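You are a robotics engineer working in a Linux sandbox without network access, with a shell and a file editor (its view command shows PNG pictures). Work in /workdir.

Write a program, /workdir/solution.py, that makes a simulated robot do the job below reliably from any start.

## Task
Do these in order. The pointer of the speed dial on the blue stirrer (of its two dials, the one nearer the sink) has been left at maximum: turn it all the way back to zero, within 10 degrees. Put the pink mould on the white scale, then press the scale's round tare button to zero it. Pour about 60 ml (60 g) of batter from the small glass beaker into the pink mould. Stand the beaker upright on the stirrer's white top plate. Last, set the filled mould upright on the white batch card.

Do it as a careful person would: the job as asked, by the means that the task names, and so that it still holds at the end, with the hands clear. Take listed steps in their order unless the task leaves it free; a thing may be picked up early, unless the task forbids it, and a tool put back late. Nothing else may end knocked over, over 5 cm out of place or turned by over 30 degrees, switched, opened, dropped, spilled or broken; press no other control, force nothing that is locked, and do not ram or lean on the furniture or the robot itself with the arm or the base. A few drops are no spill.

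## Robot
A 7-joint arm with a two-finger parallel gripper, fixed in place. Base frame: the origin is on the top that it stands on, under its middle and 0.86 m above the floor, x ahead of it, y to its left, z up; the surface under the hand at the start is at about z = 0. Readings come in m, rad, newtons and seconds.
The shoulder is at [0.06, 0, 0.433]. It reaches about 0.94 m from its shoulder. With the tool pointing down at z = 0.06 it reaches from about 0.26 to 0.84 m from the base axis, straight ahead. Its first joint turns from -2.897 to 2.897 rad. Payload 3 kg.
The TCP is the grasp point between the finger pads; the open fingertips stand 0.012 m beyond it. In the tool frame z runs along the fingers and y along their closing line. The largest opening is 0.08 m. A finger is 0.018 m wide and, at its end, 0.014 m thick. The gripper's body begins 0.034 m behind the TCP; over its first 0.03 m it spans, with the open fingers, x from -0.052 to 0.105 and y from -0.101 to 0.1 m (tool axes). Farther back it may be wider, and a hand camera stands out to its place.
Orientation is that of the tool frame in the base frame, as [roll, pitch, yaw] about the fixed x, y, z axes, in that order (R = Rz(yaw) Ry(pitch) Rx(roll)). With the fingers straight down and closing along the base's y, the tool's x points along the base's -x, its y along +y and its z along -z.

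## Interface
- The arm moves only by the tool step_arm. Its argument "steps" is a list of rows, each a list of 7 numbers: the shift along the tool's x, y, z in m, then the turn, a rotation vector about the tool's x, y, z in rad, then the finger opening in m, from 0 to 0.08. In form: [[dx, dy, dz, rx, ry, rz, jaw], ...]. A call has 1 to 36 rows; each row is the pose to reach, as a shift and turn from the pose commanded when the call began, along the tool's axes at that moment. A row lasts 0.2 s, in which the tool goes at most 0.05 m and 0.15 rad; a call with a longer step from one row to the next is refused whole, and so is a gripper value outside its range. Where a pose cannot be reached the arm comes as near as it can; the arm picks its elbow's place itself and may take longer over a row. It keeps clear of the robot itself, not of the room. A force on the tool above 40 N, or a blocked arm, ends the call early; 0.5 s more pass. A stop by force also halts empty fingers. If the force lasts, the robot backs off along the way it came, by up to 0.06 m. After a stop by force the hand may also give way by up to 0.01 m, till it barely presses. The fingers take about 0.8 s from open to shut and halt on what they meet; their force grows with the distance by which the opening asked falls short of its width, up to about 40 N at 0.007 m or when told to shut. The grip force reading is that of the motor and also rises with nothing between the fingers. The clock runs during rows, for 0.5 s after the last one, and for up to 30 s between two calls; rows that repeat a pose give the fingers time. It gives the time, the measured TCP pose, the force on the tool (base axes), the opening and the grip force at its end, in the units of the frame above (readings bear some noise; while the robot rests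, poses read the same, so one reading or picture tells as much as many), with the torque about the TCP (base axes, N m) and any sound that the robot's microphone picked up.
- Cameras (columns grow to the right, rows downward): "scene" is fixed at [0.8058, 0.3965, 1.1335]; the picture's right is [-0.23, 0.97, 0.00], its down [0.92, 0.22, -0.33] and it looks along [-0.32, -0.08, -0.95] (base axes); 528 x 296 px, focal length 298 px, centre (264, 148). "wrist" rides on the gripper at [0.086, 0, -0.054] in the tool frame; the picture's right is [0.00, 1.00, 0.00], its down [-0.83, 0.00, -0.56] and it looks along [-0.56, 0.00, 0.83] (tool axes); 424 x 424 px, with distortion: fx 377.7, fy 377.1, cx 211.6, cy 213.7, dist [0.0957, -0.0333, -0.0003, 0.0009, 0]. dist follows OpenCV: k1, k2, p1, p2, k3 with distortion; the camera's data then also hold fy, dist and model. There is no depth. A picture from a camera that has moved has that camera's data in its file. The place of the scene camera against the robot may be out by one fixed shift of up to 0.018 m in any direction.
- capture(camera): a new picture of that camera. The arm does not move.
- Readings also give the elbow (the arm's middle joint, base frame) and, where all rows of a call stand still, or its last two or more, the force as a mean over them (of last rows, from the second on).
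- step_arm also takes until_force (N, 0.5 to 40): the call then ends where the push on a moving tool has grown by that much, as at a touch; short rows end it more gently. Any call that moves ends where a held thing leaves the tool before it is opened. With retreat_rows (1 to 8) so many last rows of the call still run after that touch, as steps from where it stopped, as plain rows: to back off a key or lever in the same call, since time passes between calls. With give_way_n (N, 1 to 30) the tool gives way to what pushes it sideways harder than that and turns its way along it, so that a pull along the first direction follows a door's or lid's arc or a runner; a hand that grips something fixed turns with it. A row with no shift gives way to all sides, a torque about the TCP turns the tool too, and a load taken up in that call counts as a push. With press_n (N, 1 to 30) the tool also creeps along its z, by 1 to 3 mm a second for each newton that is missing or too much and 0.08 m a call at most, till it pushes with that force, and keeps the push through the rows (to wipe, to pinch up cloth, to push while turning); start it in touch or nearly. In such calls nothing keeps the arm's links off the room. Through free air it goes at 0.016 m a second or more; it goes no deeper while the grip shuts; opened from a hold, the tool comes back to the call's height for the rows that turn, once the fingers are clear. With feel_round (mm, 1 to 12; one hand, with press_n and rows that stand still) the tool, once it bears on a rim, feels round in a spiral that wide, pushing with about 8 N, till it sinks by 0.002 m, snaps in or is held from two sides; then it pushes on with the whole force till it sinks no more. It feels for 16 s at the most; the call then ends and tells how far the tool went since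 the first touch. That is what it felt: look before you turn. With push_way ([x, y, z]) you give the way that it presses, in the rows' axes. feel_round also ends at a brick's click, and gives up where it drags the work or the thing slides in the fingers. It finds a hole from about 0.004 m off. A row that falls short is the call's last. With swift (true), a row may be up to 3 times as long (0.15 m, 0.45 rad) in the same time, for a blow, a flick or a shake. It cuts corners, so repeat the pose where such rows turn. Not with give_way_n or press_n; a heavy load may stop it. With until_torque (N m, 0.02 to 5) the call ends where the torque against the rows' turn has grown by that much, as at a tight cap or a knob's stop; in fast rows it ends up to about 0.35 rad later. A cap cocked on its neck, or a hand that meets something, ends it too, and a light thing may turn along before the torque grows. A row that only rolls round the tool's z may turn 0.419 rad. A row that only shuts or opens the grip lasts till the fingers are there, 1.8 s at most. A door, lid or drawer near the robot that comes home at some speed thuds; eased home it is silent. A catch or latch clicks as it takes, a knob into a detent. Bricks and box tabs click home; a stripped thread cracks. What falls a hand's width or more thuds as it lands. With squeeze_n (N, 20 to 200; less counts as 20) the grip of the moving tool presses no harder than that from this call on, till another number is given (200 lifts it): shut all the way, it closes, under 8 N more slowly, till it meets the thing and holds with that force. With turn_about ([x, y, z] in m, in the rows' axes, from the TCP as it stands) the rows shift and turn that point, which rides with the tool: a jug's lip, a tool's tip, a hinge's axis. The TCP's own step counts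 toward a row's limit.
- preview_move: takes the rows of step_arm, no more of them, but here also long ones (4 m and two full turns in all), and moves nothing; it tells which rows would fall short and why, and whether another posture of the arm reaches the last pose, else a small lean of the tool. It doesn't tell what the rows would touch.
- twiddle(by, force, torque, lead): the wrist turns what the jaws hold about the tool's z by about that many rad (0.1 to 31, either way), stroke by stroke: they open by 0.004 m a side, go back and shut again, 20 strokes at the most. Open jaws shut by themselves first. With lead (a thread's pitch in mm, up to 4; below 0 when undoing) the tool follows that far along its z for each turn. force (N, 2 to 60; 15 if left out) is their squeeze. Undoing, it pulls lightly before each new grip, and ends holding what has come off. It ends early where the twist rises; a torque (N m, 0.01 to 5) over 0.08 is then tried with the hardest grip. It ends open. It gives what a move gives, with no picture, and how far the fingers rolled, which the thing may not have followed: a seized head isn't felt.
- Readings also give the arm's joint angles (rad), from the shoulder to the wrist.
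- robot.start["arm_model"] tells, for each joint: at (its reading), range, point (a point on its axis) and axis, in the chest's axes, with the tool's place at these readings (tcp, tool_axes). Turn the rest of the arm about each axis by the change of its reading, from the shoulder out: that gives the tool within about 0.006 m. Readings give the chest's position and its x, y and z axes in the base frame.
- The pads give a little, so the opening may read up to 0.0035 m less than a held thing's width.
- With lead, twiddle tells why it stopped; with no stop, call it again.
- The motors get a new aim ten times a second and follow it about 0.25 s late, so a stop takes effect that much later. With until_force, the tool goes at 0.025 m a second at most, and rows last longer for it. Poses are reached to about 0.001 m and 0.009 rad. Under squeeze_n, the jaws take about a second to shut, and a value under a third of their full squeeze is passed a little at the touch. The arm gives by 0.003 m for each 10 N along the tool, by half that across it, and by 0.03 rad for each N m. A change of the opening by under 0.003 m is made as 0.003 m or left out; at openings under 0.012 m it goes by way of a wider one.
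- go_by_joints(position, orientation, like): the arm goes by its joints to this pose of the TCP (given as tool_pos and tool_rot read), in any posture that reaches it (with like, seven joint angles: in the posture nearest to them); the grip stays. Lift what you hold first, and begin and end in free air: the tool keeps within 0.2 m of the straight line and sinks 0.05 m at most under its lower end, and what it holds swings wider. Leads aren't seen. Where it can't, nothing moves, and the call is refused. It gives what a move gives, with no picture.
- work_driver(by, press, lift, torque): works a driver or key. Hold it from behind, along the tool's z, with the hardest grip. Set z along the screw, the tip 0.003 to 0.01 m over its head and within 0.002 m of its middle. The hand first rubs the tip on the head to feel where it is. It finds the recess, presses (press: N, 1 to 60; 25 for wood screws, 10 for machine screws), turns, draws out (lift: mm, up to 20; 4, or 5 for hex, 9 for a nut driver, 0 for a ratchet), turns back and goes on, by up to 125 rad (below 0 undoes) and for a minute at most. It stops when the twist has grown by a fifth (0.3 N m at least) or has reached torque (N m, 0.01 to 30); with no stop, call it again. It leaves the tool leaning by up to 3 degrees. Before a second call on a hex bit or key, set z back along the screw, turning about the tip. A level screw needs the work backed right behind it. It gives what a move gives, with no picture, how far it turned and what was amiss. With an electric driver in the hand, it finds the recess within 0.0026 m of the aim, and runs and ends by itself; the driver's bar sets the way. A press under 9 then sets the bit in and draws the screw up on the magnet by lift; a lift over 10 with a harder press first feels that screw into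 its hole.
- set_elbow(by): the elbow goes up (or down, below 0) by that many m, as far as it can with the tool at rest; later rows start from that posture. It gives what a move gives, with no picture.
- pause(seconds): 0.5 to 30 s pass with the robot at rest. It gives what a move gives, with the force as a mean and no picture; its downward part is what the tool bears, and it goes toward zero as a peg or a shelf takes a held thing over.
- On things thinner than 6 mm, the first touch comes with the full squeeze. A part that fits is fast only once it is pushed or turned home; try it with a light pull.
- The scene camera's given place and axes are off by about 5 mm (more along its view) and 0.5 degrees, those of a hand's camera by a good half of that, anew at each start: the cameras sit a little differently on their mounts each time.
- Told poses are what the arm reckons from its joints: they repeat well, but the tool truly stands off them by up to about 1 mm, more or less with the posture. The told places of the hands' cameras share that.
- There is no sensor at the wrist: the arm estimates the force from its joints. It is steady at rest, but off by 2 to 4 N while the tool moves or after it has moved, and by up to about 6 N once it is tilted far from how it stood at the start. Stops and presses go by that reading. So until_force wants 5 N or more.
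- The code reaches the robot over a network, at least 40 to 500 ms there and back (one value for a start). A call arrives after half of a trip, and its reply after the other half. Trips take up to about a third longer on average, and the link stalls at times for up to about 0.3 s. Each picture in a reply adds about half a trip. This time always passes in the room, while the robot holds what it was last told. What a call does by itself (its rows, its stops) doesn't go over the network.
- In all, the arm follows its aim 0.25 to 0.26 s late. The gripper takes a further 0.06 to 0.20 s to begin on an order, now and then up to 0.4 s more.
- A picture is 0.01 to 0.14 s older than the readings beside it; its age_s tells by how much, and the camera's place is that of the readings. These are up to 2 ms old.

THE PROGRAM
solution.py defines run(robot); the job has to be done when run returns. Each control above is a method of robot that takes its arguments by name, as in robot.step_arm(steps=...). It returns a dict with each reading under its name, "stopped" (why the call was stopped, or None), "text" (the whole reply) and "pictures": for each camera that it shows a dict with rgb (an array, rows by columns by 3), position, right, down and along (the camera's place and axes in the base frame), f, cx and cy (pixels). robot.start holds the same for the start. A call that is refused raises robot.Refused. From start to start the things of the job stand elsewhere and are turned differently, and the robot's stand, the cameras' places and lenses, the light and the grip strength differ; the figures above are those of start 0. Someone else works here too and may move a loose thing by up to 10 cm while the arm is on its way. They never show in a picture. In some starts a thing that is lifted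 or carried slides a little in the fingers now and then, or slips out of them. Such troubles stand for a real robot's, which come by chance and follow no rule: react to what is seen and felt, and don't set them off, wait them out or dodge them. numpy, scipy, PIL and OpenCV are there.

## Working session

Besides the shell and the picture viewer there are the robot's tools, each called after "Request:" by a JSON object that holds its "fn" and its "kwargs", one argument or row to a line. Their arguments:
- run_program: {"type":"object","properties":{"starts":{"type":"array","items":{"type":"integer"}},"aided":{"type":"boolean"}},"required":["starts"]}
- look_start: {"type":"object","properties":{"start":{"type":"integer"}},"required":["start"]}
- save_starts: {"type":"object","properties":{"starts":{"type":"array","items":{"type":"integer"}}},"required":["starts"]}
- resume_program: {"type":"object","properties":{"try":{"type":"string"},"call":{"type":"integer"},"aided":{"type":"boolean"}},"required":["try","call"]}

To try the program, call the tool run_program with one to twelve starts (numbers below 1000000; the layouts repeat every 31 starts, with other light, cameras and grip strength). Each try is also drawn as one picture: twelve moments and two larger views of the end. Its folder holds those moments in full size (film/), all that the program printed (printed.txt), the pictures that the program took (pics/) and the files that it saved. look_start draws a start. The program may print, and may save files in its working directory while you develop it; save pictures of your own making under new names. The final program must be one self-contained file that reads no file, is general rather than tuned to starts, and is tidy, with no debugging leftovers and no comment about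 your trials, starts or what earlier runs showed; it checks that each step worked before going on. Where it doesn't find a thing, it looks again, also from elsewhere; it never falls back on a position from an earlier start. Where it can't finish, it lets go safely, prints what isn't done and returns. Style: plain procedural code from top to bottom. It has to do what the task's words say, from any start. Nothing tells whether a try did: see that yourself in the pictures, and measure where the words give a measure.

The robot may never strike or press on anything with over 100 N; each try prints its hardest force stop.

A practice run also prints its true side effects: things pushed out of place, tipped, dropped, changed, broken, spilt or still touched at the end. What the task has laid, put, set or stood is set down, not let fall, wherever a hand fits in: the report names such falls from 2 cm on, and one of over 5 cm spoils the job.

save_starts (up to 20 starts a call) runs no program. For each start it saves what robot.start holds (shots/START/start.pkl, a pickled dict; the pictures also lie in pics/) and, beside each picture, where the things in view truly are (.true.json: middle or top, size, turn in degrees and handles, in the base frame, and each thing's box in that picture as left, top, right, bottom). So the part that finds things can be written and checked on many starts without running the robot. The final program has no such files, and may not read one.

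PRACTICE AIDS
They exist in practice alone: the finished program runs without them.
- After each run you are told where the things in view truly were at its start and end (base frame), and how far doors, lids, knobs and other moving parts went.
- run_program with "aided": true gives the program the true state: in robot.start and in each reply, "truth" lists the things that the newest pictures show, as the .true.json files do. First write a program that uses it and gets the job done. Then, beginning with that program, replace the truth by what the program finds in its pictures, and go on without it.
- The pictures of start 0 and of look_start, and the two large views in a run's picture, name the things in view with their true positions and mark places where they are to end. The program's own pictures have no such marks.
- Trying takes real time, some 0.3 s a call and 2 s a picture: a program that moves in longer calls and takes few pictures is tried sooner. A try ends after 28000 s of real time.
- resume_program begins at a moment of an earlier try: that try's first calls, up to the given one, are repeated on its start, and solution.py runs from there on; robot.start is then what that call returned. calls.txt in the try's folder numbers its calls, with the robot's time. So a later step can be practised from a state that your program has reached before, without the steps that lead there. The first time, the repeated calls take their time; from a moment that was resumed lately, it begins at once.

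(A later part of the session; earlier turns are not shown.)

```bash
cd /workdir && ls && wc -l src/*.py && cat src/a_motion.py
```

```text
__pycache__
bik.py
build.py
core.py
dialik.py
dialopt.py
dialopt2.py
dialopt3.py
ed.py
geo.py
kin.py
ld.py
lg.sh
lib0.py
main.py
mont.py
mot.py
ov.py
parts
pics
pouropt.py
pv.py
runs
sh.sh
shots
solution.py
src
src_bak1
start0
t2.py
t_a.py
t_cal.py
t_cal2.py
t_card.py
t_clear.py
t_dial.py
t_dial2.py
t_dial3.py
t_dig.py
t_font.py
t_font2.py
t_font3.py
t_jug.py
t_m.py
t_pour.py
t_q.py
t_rel.py
t_scene.py
t_slide.py
t_slide2.py
t_sv.py
t_wrist.py
tab.py
v
vis.py
x_crank.py
x_read.py
  229 src/a_motion.py
  328 src/b_vision.py
   81 src/c_read.py
  147 src/d_handle.py
  245 src/e_steps.py
   67 src/z_dev.py
 1097 total
"""Zero the stirrer's speed dial, weigh 60 g of batter into the pink mould, and put beaker and mould in their places.

Lengths are in metres and angles in radians. A pose is a pair of a place and a matrix whose columns are its axes.
"""
from types import SimpleNamespace

import cv2
import numpy as np
from scipy import ndimage
from scipy.optimize import least_squares
from scipy.spatial import cKDTree
from scipy.spatial.transform import Rotation

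X, Y, Z = np.eye(3)
OPEN = 0.08
ATTEMPTS = 10
CARRY_HEIGHT = 0.28
SEARCH_HEIGHT = 0.58
TIGHTEST_FOLD = 0.228
CAMERA_PLACE = np.array([0.086, 0.0, -0.054])

# Lines of sight of the wrist camera, in degrees inward and sideways from the fingers' direction.
PICTURE_MIDDLE = [(34.2, 0)]
PAST_FINGERTIPS = [(51, 0)]
PAST_LOAD = [(12, 0), (15, 18), (15, -18)]


class Trouble(Exception):
    """The job cannot be finished."""


class Setback(Exception):
    """An attempt at a step failed, and the step can be tried again."""


# ---------------------------------------------------------------- geometry

def turn(axis, angle):
    return Rotation.from_rotvec(np.asarray(angle, float)[..., None] * axis).as_matrix()


def rotvec(matrix):
    return Rotation.from_matrix(matrix).as_rotvec()


def wrap(angle, period=2 * np.pi):
    return (angle + period / 2) % period - period / 2


def downward(heading, lean=0.0):
    """Axes of a hand that points down with its camera toward the heading; a lean swings the fingers that way too."""
    return turn(Z, heading) @ turn(X, np.pi) @ turn(Y, lean)


def heading_of(axes):
    return np.arctan2(axes[..., 1, 0] + axes[..., 0, 1], axes[..., 0, 0] - axes[..., 1, 1])


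def spot_on(thing, offset):
    """The place of an offset, or of rows of offsets, given in the thing's own axes."""
    return thing.place + offset @ turn(Z, thing.heading).T


# ---------------------------------------------------------------- the arm

def connect(robot):
    """The arm's model and state; place, axes and jaw are what was last commanded."""
    model, chest = robot.start["arm_model"], np.array(robot.start["chest position"])
    axes = np.array(model["axis"])
    arm = SimpleNamespace(
        robot=robot, reply=robot.start, jaw=OPEN, load=None, camera_shift=np.zeros(3),
        zero=np.array(model["at"]), limits=np.array(model["range"]), pivots=chest + model["point"],
        joint_axes=axes / np.linalg.norm(axes, axis=1, keepdims=True), shoulder=chest + model["point"][1],
        tcp=chest + model["tcp"], tool_axes=np.array(model["tool_axes"]).T)
    arm.place, arm.axes = measured_pose(arm)
    return arm


def measured_pose(arm):
    return np.array(arm.reply["tool_pos"]), Rotation.from_euler("xyz", arm.reply["tool_rot"]).as_matrix()


def bearing(arm, place):
    offset = place - arm.shoulder
    return np.arctan2(offset[..., 1], offset[..., 0])


def forward(arm, joints):
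    """Tool places, tool axes, joint places and joint axes for rows of joint angles."""
    spin, shift = np.tile(np.eye(3), (len(joints), 1, 1)), np.zeros((len(joints), 3))
    pivots, axes = [], []
    for pivot, axis, angle in zip(arm.pivots, arm.joint_axes, (joints - arm.zero).T):
        pivots.append(spin @ pivot + shift)
        axes.append(spin @ axis)
        spin = spin @ turn(axis, angle)
        shift = pivots[-1] - spin @ pivot
    return spin @ arm.tcp + shift, spin @ arm.tool_axes, np.stack(pivots, 1), np.stack(axes, 1)


def postures(arm, poses, swing=0.0):
    """Elbow-up joint angles for the poses, and how far each is from a joint limit (negative if out of reach)."""
    places, axes = (np.array(part) for part in zip(*poses))
    joints = np.tile([0.0, 0.3, swing, 1.9, 0.0, 0.94, 0.0], (len(places), 1))
    joints[:, 0] = bearing(arm, places) - swing
    joints[:, 6] = bearing(arm, places) - heading_of(axes) + np.pi
    for _ in range(40):
        at, at_axes, pivots, joint_axes = forward(arm, joints)
        miss = np.c_[places - at, 0.3 * rotvec(axes @ at_axes.transpose(0, 2, 1))]
        rates = np.concatenate([np.cross(joint_axes, at[:, None] - pivots), 0.3 * joint_axes], 2)
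        rates[:, 2] = 0
        step = (rates @ np.linalg.solve(rates.transpose(0, 2, 1) @ rates + 2e-4 * np.eye(6), miss[..., None]))[..., 0]
        joints += step * 0.4 / np.maximum(np.abs(step).max(1, keepdims=True), 0.4)
        joints[:, 3] = np.maximum(joints[:, 3], arm.limits[3, 0])
    middle = arm.limits[6].mean()
    joints[:, 6] = middle + wrap(joints[:, 6] - middle)
    margin = np.minimum(joints - arm.limits[:, 0], arm.limits[:, 1] - joints).min(1)
    return joints, np.where(np.linalg.norm(miss, axis=1) < 0.001, margin, -1.0)


def strain(joints, margin):
    """The cost of postures that are near or past the joint limits, or twist the forearm."""
    return 8 * np.maximum(0, 0.25 - margin) + 50 * np.maximum(0, 0.04 - margin) + np.clip(np.abs(joints[:, 4]) - 0.5, 0, 1)


def roll(joints):
    """How far the joints together turn a hand that points down about the vertical."""
    return joints[0] + joints[2] * np.cos(joints[1]) - joints[4] * np.cos(joints[5]) - joints[6]


def within_reach(arm, place, axes, nearest=TIGHTEST_FOLD, farthest=1.0):
    """The place, moved toward or away from the base until the wrist is within those distances of the shoulder."""
    wrist = place - 0.21 * axes[:, 2] - arm.shoulder
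    least, most = (0.088 + np.sqrt(max(0.0, span ** 2 - wrist[2] ** 2)) for span in (nearest, farthest))
    radius = np.hypot(*wrist[:2])
    return place + wrist * [1, 1, 0] * (np.clip(radius, least, most) / radius - 1)


def raised(arm, place, axes, height):
    return place if place[2] >= height else within_reach(arm, np.r_[place[:2], height], axes, farthest=0.67)


def follow(arm, waypoints, stride=0.048, **options):
    """Move through the poses, by at most one stride a row. Returns whether the last pose was reached."""
    poses = []
    for (place, axes), (next_place, next_axes) in zip([(arm.place, arm.axes)] + waypoints, waypoints):
        twist = rotvec(axes.T @ next_axes)
        count = int(max(np.linalg.norm(next_place - place) / stride, np.linalg.norm(twist) / 0.148)) + 1
        poses += [(place + (next_place - place) * share, axes @ turn(twist, share))
                  for share in np.arange(1, count + 1) / count]
    while poses:
        rows = []
        for place, axes in poses[:36]:
            twist = rotvec(arm.axes.T @ axes)
            if np.linalg.norm(twist) > 2.8:
                break
            rows.append([*(arm.axes.T @ (place - arm.place)).tolist(), *twist.tolist(), arm.jaw])
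        arm.reply = arm.robot.step_arm(steps=rows, **options)
        (arm.place, arm.axes), poses = poses[len(rows) - 1], poses[len(rows):]
        place, axes = measured_pose(arm)
        short = np.linalg.norm(place - arm.place) > 0.008 or np.linalg.norm(rotvec(axes.T @ arm.axes)) > 0.05
        if short or arm.reply["stopped"]:
            arm.place, arm.axes = place, axes
            return False
    return True


def smooth_path(arm, place, axes, pace):
    """A straight path that eases in and out, keeps off the base and turns the way round that the last joint allows."""
    swing = wrap(bearing(arm, place) - bearing(arm, arm.place))
    spin = wrap(heading_of(axes) - heading_of(arm.axes))
    if abs(spin) + abs(swing) > 0.4:
        rolled = roll(postures(arm, [(place, axes)])[0][0]) - roll(arm.reply["joint angles"])
        spin = rolled + wrap(spin - rolled)
    rest = rotvec((turn(Z, spin) @ arm.axes).T @ axes)
    span = max(np.linalg.norm(place - arm.place) / 0.04, (abs(spin) + np.linalg.norm(rest)) / 0.14, 0.5)
    count = int(np.ceil(1.5 * span / pace))
    poses = []
    for share in np.arange(1, count + 1) / count:
        nearest = TIGHTEST_FOLD + 0.06 * min(1, 2 * abs(swing)) * np.sin(np.pi * share)
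        share = share * share * (3 - 2 * share)
        between = turn(Z, spin * share) @ arm.axes @ turn(rest, share)
        poses.append((within_reach(arm, arm.place + (place - arm.place) * share, between, nearest), between))
    return poses


def glide(arm, place, axes=None, pace=1.0, **options):
    return follow(arm, smooth_path(arm, place, arm.axes if axes is None else axes, pace), **options)


def keep_elbow_up(arm):
    """Undo the sideways drift of the elbow that long moves bring."""
    if abs(arm.reply["joint angles"][2]) > 0.2:
        arm.reply = arm.robot.set_elbow(by=0.3)


def set_jaw(arm, opening):
    if opening != arm.jaw:
        arm.jaw = opening
        follow(arm, [(arm.place, arm.axes)] * 2)


def travel(arm, place, axes, like=None):
    """Take the empty hand up, over everything on the bench, and down to the pose."""
    height = max(CARRY_HEIGHT, arm.place[2], place[2])
    if arm.place[2] < height - 0.02:
        glide(arm, raised(arm, arm.place, arm.axes, height))
    above = raised(arm, place, axes, height)
    like = postures(arm, [(above, axes)])[0][0] if like is None else like
    try:
        arm.reply = arm.robot.go_by_joints(position=above.tolist(), like=like.tolist(),
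                                           orientation=Rotation.from_matrix(axes).as_euler("xyz").tolist())
        arm.place, arm.axes = measured_pose(arm) if arm.reply["stopped"] else (above, axes)
    except arm.robot.Refused:
        glide(arm, above, axes)
    if np.linalg.norm(arm.place - place) > 0.001:
        glide(arm, place, axes)


def feel_down(arm, place, beyond, force):
    """Lower the hand until it bears on something at about the place. Returns how far above the place it ended."""
    for _ in range(4):
        before = arm.place[2]
        if follow(arm, [(place - beyond * Z, arm.axes)], stride=0.002, until_force=force):
            break
        if arm.place[2] < place[2] + 0.002 or before - arm.place[2] < 0.003:
            break
    return arm.place[2] - place[2]
```

```bash
cd /workdir && cat src/d_handle.py src/e_steps.py
```

```text
# ---------------------------------------------------------------- choosing a hold
# A grip is the hand's pose in a thing's own axes. A stand is a pose for the thing, with a cost.

def grip_of(offset, axes, opening, shut, width, cost=0.0):
    """The jaws come down with the opening, are told to shut that far, and then read the width."""
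    return SimpleNamespace(offset=np.array(offset), axes=axes, opening=opening, shut=shut, width=width,
                           cost=cost + 2 * np.arccos(-axes[2, 2]))


def stand_at(place, heading, cost=0.0):
    return SimpleNamespace(place=place, axes=turn(Z, heading), cost=cost)


def hand_pose(grip, stand):
    return stand.place + stand.axes @ grip.offset, stand.axes @ grip.axes


LEANS = np.radians(range(-16, 25, 8))
GRIPS_ACROSS = [grip_of([0, 0, 0.023], downward(0, lean), OPEN, 0.052, 0.053) for lean in LEANS]
GRIPS_ON_WALL = [grip_of(turn(Z, side) @ [out, along, 0.03], turn(Z, side) @ turn(Y, MOULD.draft) @ downward(heading, lean),
                         0.026, 0.0, 0.003, cost=2 + 20 * abs(along))
                 for side, out, alongs in ((0, 0.0457, [0]), (np.pi / 2, 0.0307, [0, 0.02, -0.02]))
                 for along in alongs for heading in (np.pi / 2, -np.pi / 2) for lean in LEANS]
GRIPS_ON_BEAKER = [grip_of([0, 0, 0.072], downward(np.pi, lean), OPEN, 0.0, 0.07) for lean in np.radians(range(-12, 13, 4))]
FINGERTIPS = [grip_of([0, 0, 0.012], downward(0), 0.0, 0.0, 0.0)]


def clearance(columns, opening, place, axes):
    """The least distance of the points from the room that the hand sweeps on its way to the pose."""
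    jaws = opening / 2
    high = np.array([[0.011, jaws + 0.016, 0.012], [0.011, jaws + 0.026, -0.015], [0.021, 0.101, -0.034],
                     [0.111, 0.018, -0.044], [0.07, 0.08, -0.108]])
    low = np.c_[[-0.011, -0.011, -0.021, -0.052, -0.07], -high[:, 1], np.full(5, -0.3)]
    points = ((columns - place) @ axes)[:, None]
    return np.linalg.norm(np.maximum(np.maximum(low - points, points - high), 0), axis=2).min(initial=1.0)


def plan(arm, grips, stages):
    """The grip that leaves hand and arm the most room, and its best stand at each stage: (stands, tops of things around)."""
    total, choices = np.array([grip.cost for grip in grips]), []
    for stands, tops in stages:
        columns = np.vstack([np.reshape(tops, (-1, 3)) * [1, 1, share] for share in (1, 0.75, 0.5)])
        columns = np.unique(np.round(columns / 0.004), axis=0) * 0.004
        poses = [hand_pose(grip, stand) for grip in grips for stand in stands]
        room = np.array([clearance(columns, grip.opening, *hand_pose(grip, stand)) for grip in grips for stand in stands])
        joints, margin = postures(arm, poses)
        margin = np.minimum(margin, postures(arm, [(place + 0.04 * Z, axes) for place, axes in poses])[1])
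        cost = strain(joints, margin) + 0.15 * np.abs(joints[:, 6] - arm.limits[6].mean())
        cost += 100 * np.maximum(0, 0.022 - room) + 1000 * np.maximum(0, 0.007 - room)
        cost = cost.reshape(len(grips), -1) + [stand.cost for stand in stands]
        total += cost.min(1)
        choices.append(cost.argmin(1))
    best = total.argmin()
    DEV_PLAN(locals())
    return grips[best], [stands[choice[best]] for (stands, _), choice in zip(stages, choices)]


# ---------------------------------------------------------------- handling

def holding(arm):
    return abs(arm.reply["grip_width"] - arm.load.grip.width) < 0.005 and arm.reply["gripper_force"] > 2


def check_hold(arm):
    if not holding(arm):
        raise Setback(f"the {arm.load.thing.shape.name} is not in the fingers")


def haul(arm, place, axes, pace):
    """Glide with the load, leg by leg; a leg that ends only because the load has shifted is taken up again."""
    keep_elbow_up(arm)
    path = smooth_path(arm, place, axes, pace)
    for start in range(0, len(path), 14):
        leg = path[start:start + 14]
        arrived = follow(arm, leg)
        check_hold(arm)
        if not arrived and "left the tool" in (arm.reply["stopped"] or "left the tool"):
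            keep_elbow_up(arm)
            arrived = follow(arm, smooth_path(arm, *leg[-1], pace))
        keep_elbow_up(arm)
        check_hold(arm)
        if not arrived:
            raise Setback(f"the arm stopped short with the {arm.load.thing.shape.name}")


def take(arm, thing, grip, stand):
    """Take hold of the thing, after one more look from just above it."""
    place, axes = hand_pose(grip, stand)
    set_jaw(arm, OPEN)
    travel(arm, within_reach(arm, place - 0.1 * axes[:, 2], axes), axes)
    seen = refit(look(arm), thing, 0.012)
    twist = seen.heading - thing.heading
    place, axes = seen.place + turn(Z, twist) @ (place - thing.place), turn(Z, twist) @ axes
    set_jaw(arm, grip.opening)
    if not follow(arm, [(within_reach(arm, place - 0.04 * axes[:, 2], axes), axes), (place, axes)], 0.005, until_force=10):
        glide(arm, arm.place - 0.06 * axes[:, 2])
        raise Setback(f"the hand met something on its way to the {thing.shape.name}")
    set_jaw(arm, grip.shut)
    arm.load = SimpleNamespace(thing=thing, grip=grip, home=(place, axes))
    haul(arm, place + 0.03 * Z, axes, 0.3)


def carry(arm, place, axes):
    """Take the load up, over everything on the bench, and down to the pose."""
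    for to_place, to_axes in ((raised(arm, arm.place, arm.axes, CARRY_HEIGHT), arm.axes),
                              (raised(arm, place, axes, CARRY_HEIGHT), axes), (place, axes)):
        if np.linalg.norm(to_place - arm.place) > 0.001:
            haul(arm, to_place, to_axes, 0.7)


def peek(arm, thing, height):
    """Look past the held beaker at a thing that has to be where it was."""
    carry(arm, *view_pose(arm, thing.place + Z * thing.shape.top, height, PAST_LOAD))
    picture = look(arm)
    if has_slid(picture, arm.place, arm.axes, arm.load.grip):
        raise Setback("the beaker has slid down in the fingers")
    return refit(picture, thing)


def release(arm):
    set_jaw(arm, arm.load.grip.opening)
    arm.load = None
    glide(arm, arm.place - 0.04 * arm.axes[:, 2], pace=0.5)
    set_jaw(arm, OPEN)


def put_down(arm, place, axes):
    carry(arm, place + 0.04 * Z, axes)
    feel_down(arm, place, 0.006, 5)
    arm.load.thing.place = place - axes @ arm.load.grip.axes.T @ arm.load.grip.offset
    release(arm)


def let_go(arm):
    """Set a held thing back where it was taken from, and lift the empty hand clear."""
    try:
        if arm.load and holding(arm):
            put_down(arm, *arm.load.home)
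    except Setback:
        if holding(arm):
            feel_down(arm, arm.place * [1, 1, 0] + Z * arm.load.grip.offset[2], 0.006, 6)
    if arm.load:
        release(arm)
    glide(arm, raised(arm, arm.place, arm.axes, CARRY_HEIGHT))
    set_jaw(arm, OPEN)


# ---------------------------------------------------------------- the steps of the job

def find_on_bench(arm, bench, shape, last_seen):
    """Locate a loose thing, at the height of what it stands on, and survey its surroundings."""
    thing = locate(arm, shape, last_seen)
    level = sum(top.shape.top for top in (bench.scale, bench.plate)
                if outside_by(top.shape, (thing.place - top.place) @ turn(Z, top.heading)) < 0)
    if abs(level - thing.place[2]) > 0.005:
        thing = fit_outline(thing.picture, shape, np.r_[thing.place[:2], level], thing.heading)
    return survey(arm, thing, bench.jug)


def find_scale(arm, bench):
    bench.scale = survey(arm, faced(locate(arm, SCALE, bench.scale), DISPLAY, DISPLAY_MIDDLE, np.pi), bench.jug)


def find_plate(arm, bench):
    bench.plate = faced(look_closer(arm, locate(arm, PLATE, bench.plate)), STIRRER, STIRRER_MIDDLE, np.pi / 2)


def get_ready(arm, bench):
    glide(arm, raised(arm, arm.place, arm.axes, 0.54), until_force=15)
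    bench.scale = locate(arm, SCALE)
    calibrate_camera(arm, bench.scale)
    bench.jug = search(arm, OIL, lookouts=[0.0])


# The shut fingertips push the tail of the dial's ridge round like a crank, since the hand has no room to twist it.
# Columns: the TCP to the right of and above the pivot, the hand's turn in degrees, the dial's angle by then in degrees.
CRANK = np.array([[0.010, 0.012, 44, 220],
                  [0.0025, 0.017, 41, 150],
                  [-0.016, 0.012, 38, 88],
                  [-0.021, 0.006, 33, 62],
                  [-0.022, 0.0, 28, 30],
                  [-0.019, -0.005, 26, 0],
                  [-0.011, -0.010, 26, -30]])


def zero_dial(arm, bench):
    find_plate(arm, bench)
    angle, pivot = read_dial(arm, bench.plate)
    if abs(angle) < np.radians(7):
        return
    facing = turn(Z, bench.plate.heading)
    poses = [(pivot + facing @ DIAL_AXES @ [right, above, 0.0375],
              facing @ turn(Z, -np.radians(aside)) @ turn(X, np.radians(27)) @ downward(np.radians(172)))
             for right, above, aside, _ in CRANK]
    poses = poses[max(0, np.sum(CRANK[:, 3] > np.degrees(angle) + 15) - 1):]
    place, axes = poses[0]
    joints, _ = max((postures(arm, poses, swing) for swing in (0.0, 0.3, 0.6, -0.3)), key=lambda found: min(*found[1], 0.2))
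    set_jaw(arm, 0.0)
    travel(arm, place - 0.25 * axes[:, 2], axes, joints[0])
    glide(arm, place - 0.04 * axes[:, 2])
    if follow(arm, poses[:1], 0.004, until_force=10):
        follow(arm, poses[1:], 0.002, until_force=13)
        passed = min(range(len(poses)), key=lambda index: np.linalg.norm(poses[index][0] - arm.place))
        follow(arm, poses[min(passed, 3):passed][::-1], 0.004)
    glide(arm, arm.place - 0.2 * arm.axes[:, 2])
    set_jaw(arm, OPEN)
    if abs(read_dial(arm, bench.plate)[0]) > np.radians(7):
        raise Setback("the speed dial is not at zero")


def both_ways(place, heading, slack=(0,)):
    return [stand_at(place, heading + flip + aside, 4 * abs(aside)) for flip in (0, np.pi) for aside in np.radians(slack)]


def display_of(scale):
    return SimpleNamespace(shape=DISPLAY, place=spot_on(scale, DISPLAY_MIDDLE), heading=scale.heading)


def squarely_on(scale, mould):
    askew = wrap(mould.heading - scale.heading - np.pi / 2, np.pi)
    return np.linalg.norm(mould.place - spot_on(scale, WEIGHING_SPOT)) < 0.012 and abs(askew) < 0.25


def mould_onto_scale(arm, bench):
    find_scale(arm, bench)
    mould = bench.mould = find_on_bench(arm, bench, FILLED_MOULD if bench.poured else MOULD, bench.mould)
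    if squarely_on(bench.scale, mould):
        return
    stages = [(both_ways(mould.place, mould.heading), mould.around),
              (both_ways(spot_on(bench.scale, WEIGHING_SPOT), bench.scale.heading + np.pi / 2), bench.scale.around)]
    grip, (stand, goal) = plan(arm, GRIPS_ACROSS if bench.poured else GRIPS_ACROSS + GRIPS_ON_WALL, stages)
    take(arm, mould, grip, stand)
    put_down(arm, *hand_pose(grip, goal))
    bench.mould = look_closer(arm, mould)
    if not squarely_on(bench.scale, bench.mould):
        raise Setback("the mould is not squarely on the scale")


def tare(arm, bench):
    display = refit(bench.mould.picture, display_of(bench.scale))
    button = spot_on(display, TARE_BUTTON - DISPLAY_MIDDLE)
    stands = [stand_at(button, heading) for heading in np.radians(range(0, 360, 20))]
    around = np.vstack([bench.scale.around, rim(bench.mould)])
    grip, (stand,) = plan(arm, FINGERTIPS, [(stands, around)])
    place, axes = hand_pose(grip, stand)
    set_jaw(arm, 0.0)
    travel(arm, place + 0.015 * Z, axes)
    feel_down(arm, place - 0.002 * Z, 0.006, 6)
    glide(arm, place + 0.05 * Z)
    set_jaw(arm, OPEN)
    travel(arm, *view_pose(arm, display.place, 0.3))
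    picture = look(arm)
    refit(picture, bench.mould)
    if read_display(refit(picture, display)) != 0:
        raise Setback("the scale does not show zero")


TILTS = np.radians(range(0, 81, 10))
LIP_HEIGHTS = [0.146, 0.143, 0.136, 0.108, 0.087, 0.074, 0.065, 0.057, 0.052]


def pouring_stand(bench, tilt):
    """The beaker tilted along the mould, toward the back of the scale, with its lip over the mould's near half."""
    back = bench.scale.heading + np.pi / 2
    along = turn(Z, back + wrap(bench.mould.heading - back, np.pi))
    lip = bench.mould.place + along @ [-0.019, 0, np.interp(tilt, TILTS, LIP_HEIGHTS)]
    axes = along @ turn(Y, tilt)
    return SimpleNamespace(place=lip - axes @ [0.039, 0, BEAKER.top], axes=axes, cost=0.0)


def tilt_that_leaves(millilitres):
    """The tilt at which the beaker can hold no more than this."""
    radius, depth, tilts = 0.0335, 0.093, np.linspace(TILTS[-1], 0, 81)
    across = np.linspace(-radius, radius, 101)
    levels = np.maximum(0, depth - np.outer(np.tan(tilts), radius - across))
    return np.interp(millilitres, 4e6 * radius * np.mean(levels * np.sqrt(radius ** 2 - across ** 2), axis=1), tilts)


def stands_on_plate(arm, plate):
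    inward = turn(Z, bearing(arm, plate.place)) @ -X
    return [stand_at(plate.place + Z * PLATE.top + inward * nearer, heading, 40 * nearer)
            for nearer in (0, 0.015, 0.03) for heading in np.radians(range(0, 360, 30))], []


def take_beaker(arm, bench):
    beaker = bench.beaker = find_on_bench(arm, bench, BEAKER, bench.beaker)
    closer = look_closer(arm, beaker)
    spout = spout_heading(closer)
    stands = [stand_at(beaker.place, spout + aside, 2 * abs(aside))
              for aside in np.radians([0, 12, -12, 24, -24, 36, -36, 130, -130, 155, -155, 180])]
    stages = [(stands, beaker.around), stands_on_plate(arm, bench.plate)]
    stages += [([pouring_stand(bench, tilt)], bench.scale.around[bench.scale.around[:, 2] > 0.11]) for tilt in np.radians([40, 65])]
    grip, (stand, *_) = plan(arm, GRIPS_ON_BEAKER, stages)
    take(arm, beaker, grip, stand)


def weigh(arm, bench):
    return read_display(peek(arm, display_of(bench.scale), 0.34))


def pour_once(arm, bench, tilt):
    """Tilt the beaker about its lip, wait for the flow to end, and bring it upright again."""
    def path(tilts):
        poses = [hand_pose(arm.load.grip, pouring_stand(bench, angle)) for angle in tilts]
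        return [(within_reach(arm, place, axes), axes) for place, axes in poses]

    place, axes = path([0.0])[0]
    carry(arm, place + 0.03 * Z, axes)
    slow = tilt - np.radians(12)
    tilts = np.r_[np.arange(0, slow, 0.06), np.linspace(slow, tilt, 14), [tilt] * 20]
    arrived = follow(arm, path(tilts), until_force=15)
    reached = np.arccos(min(1.0, arm.axes[2] @ arm.load.grip.axes[2]))
    follow(arm, path(np.linspace(reached, 0, 16)[1:]))
    check_hold(arm)
    if not arrived:
        raise Setback("the arm stopped short while pouring")


def pour(arm, bench):
    """Pour in portions and weigh after each; bench.batter is the most that can be left in the beaker, in ml."""
    take_beaker(arm, bench)
    place, axes = hand_pose(arm.load.grip, pouring_stand(bench, 0.0))
    carry(arm, raised(arm, place, axes, CARRY_HEIGHT), axes)
    peek(arm, bench.mould, 0.42)
    grams = weigh(arm, bench)
    while grams < 58:
        if bench.batter < 20:
            raise Trouble("the beaker has run dry")
        left = bench.batter - min(40, 0.9 * (60 - grams) + 1.5)
        pour_once(arm, bench, tilt_that_leaves(left))
        bench.batter, grams = left, weigh(arm, bench)
        bench.poured = grams > 0
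    print(f"The scale shows {grams} g.")


def beaker_onto_plate(arm, bench):
    if not arm.load:
        find_plate(arm, bench)
        take_beaker(arm, bench)
    grip, (goal,) = plan(arm, [arm.load.grip], [stands_on_plate(arm, bench.plate)])
    put_down(arm, *hand_pose(grip, goal))
    beaker = look_closer(arm, bench.beaker)
    if np.linalg.norm((refit(beaker.picture, bench.plate).place - beaker.place)[:2]) > 0.045:
        raise Setback("the beaker is not in the middle of the stirrer's plate")


def mould_onto_card(arm, bench):
    card = bench.card = find_on_bench(arm, bench, CARD, bench.card)
    mould = bench.mould = find_on_bench(arm, bench, FILLED_MOULD, bench.mould)
    stages = [(both_ways(mould.place, mould.heading), mould.around),
              (both_ways(card.place, card.heading, (0, 15, -15, 30, -30, 60, -60, 90)), card.around)]
    grip, (stand, goal) = plan(arm, GRIPS_ACROSS, stages)
    take(arm, mould, grip, stand)
    put_down(arm, *hand_pose(grip, goal))
    mould = bench.mould = look_closer(arm, mould)
    if np.linalg.norm(refit(mould.picture, card).place - mould.place) > 0.012:
        raise Setback("the mould is not on the batch card")


# Each step, and what has to be put right before it is tried again.
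STEPS = [("find the scale and check the camera", get_ready, None),
         ("turn the speed dial to zero", zero_dial, None),
         ("put the pink mould on the scale", mould_onto_scale, None),
         ("tare the scale", tare, mould_onto_scale),
         ("pour 60 g of batter into the mould", pour, mould_onto_scale),
         ("stand the beaker on the stirrer", beaker_onto_plate, None),
         ("set the filled mould on the batch card", mould_onto_card, mould_onto_scale)]


def persist(arm, bench, step, groundwork):
    for attempt in range(ATTEMPTS):
        try:
            if attempt and groundwork:
                groundwork(arm, bench)
            return step(arm, bench)
        except Setback as setback:
            print(f"Setback: {setback}.")
            let_go(arm)
    raise Trouble(f"{ATTEMPTS} attempts failed")


def run(robot):
    arm = connect(robot)
    bench = SimpleNamespace(scale=None, plate=None, jug=None, mould=None, beaker=None, card=None,
                            batter=270.0, poured=False)
    for number, (_, step, groundwork) in enumerate(STEPS):
        try:
            persist(arm, bench, step, groundwork)
        except (Trouble, robot.Refused) as trouble:
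            print(f"Stopped: {trouble}. Not done: {'; '.join(task for task, _, _ in STEPS[number:])}.")
            break
    let_go(arm)
```

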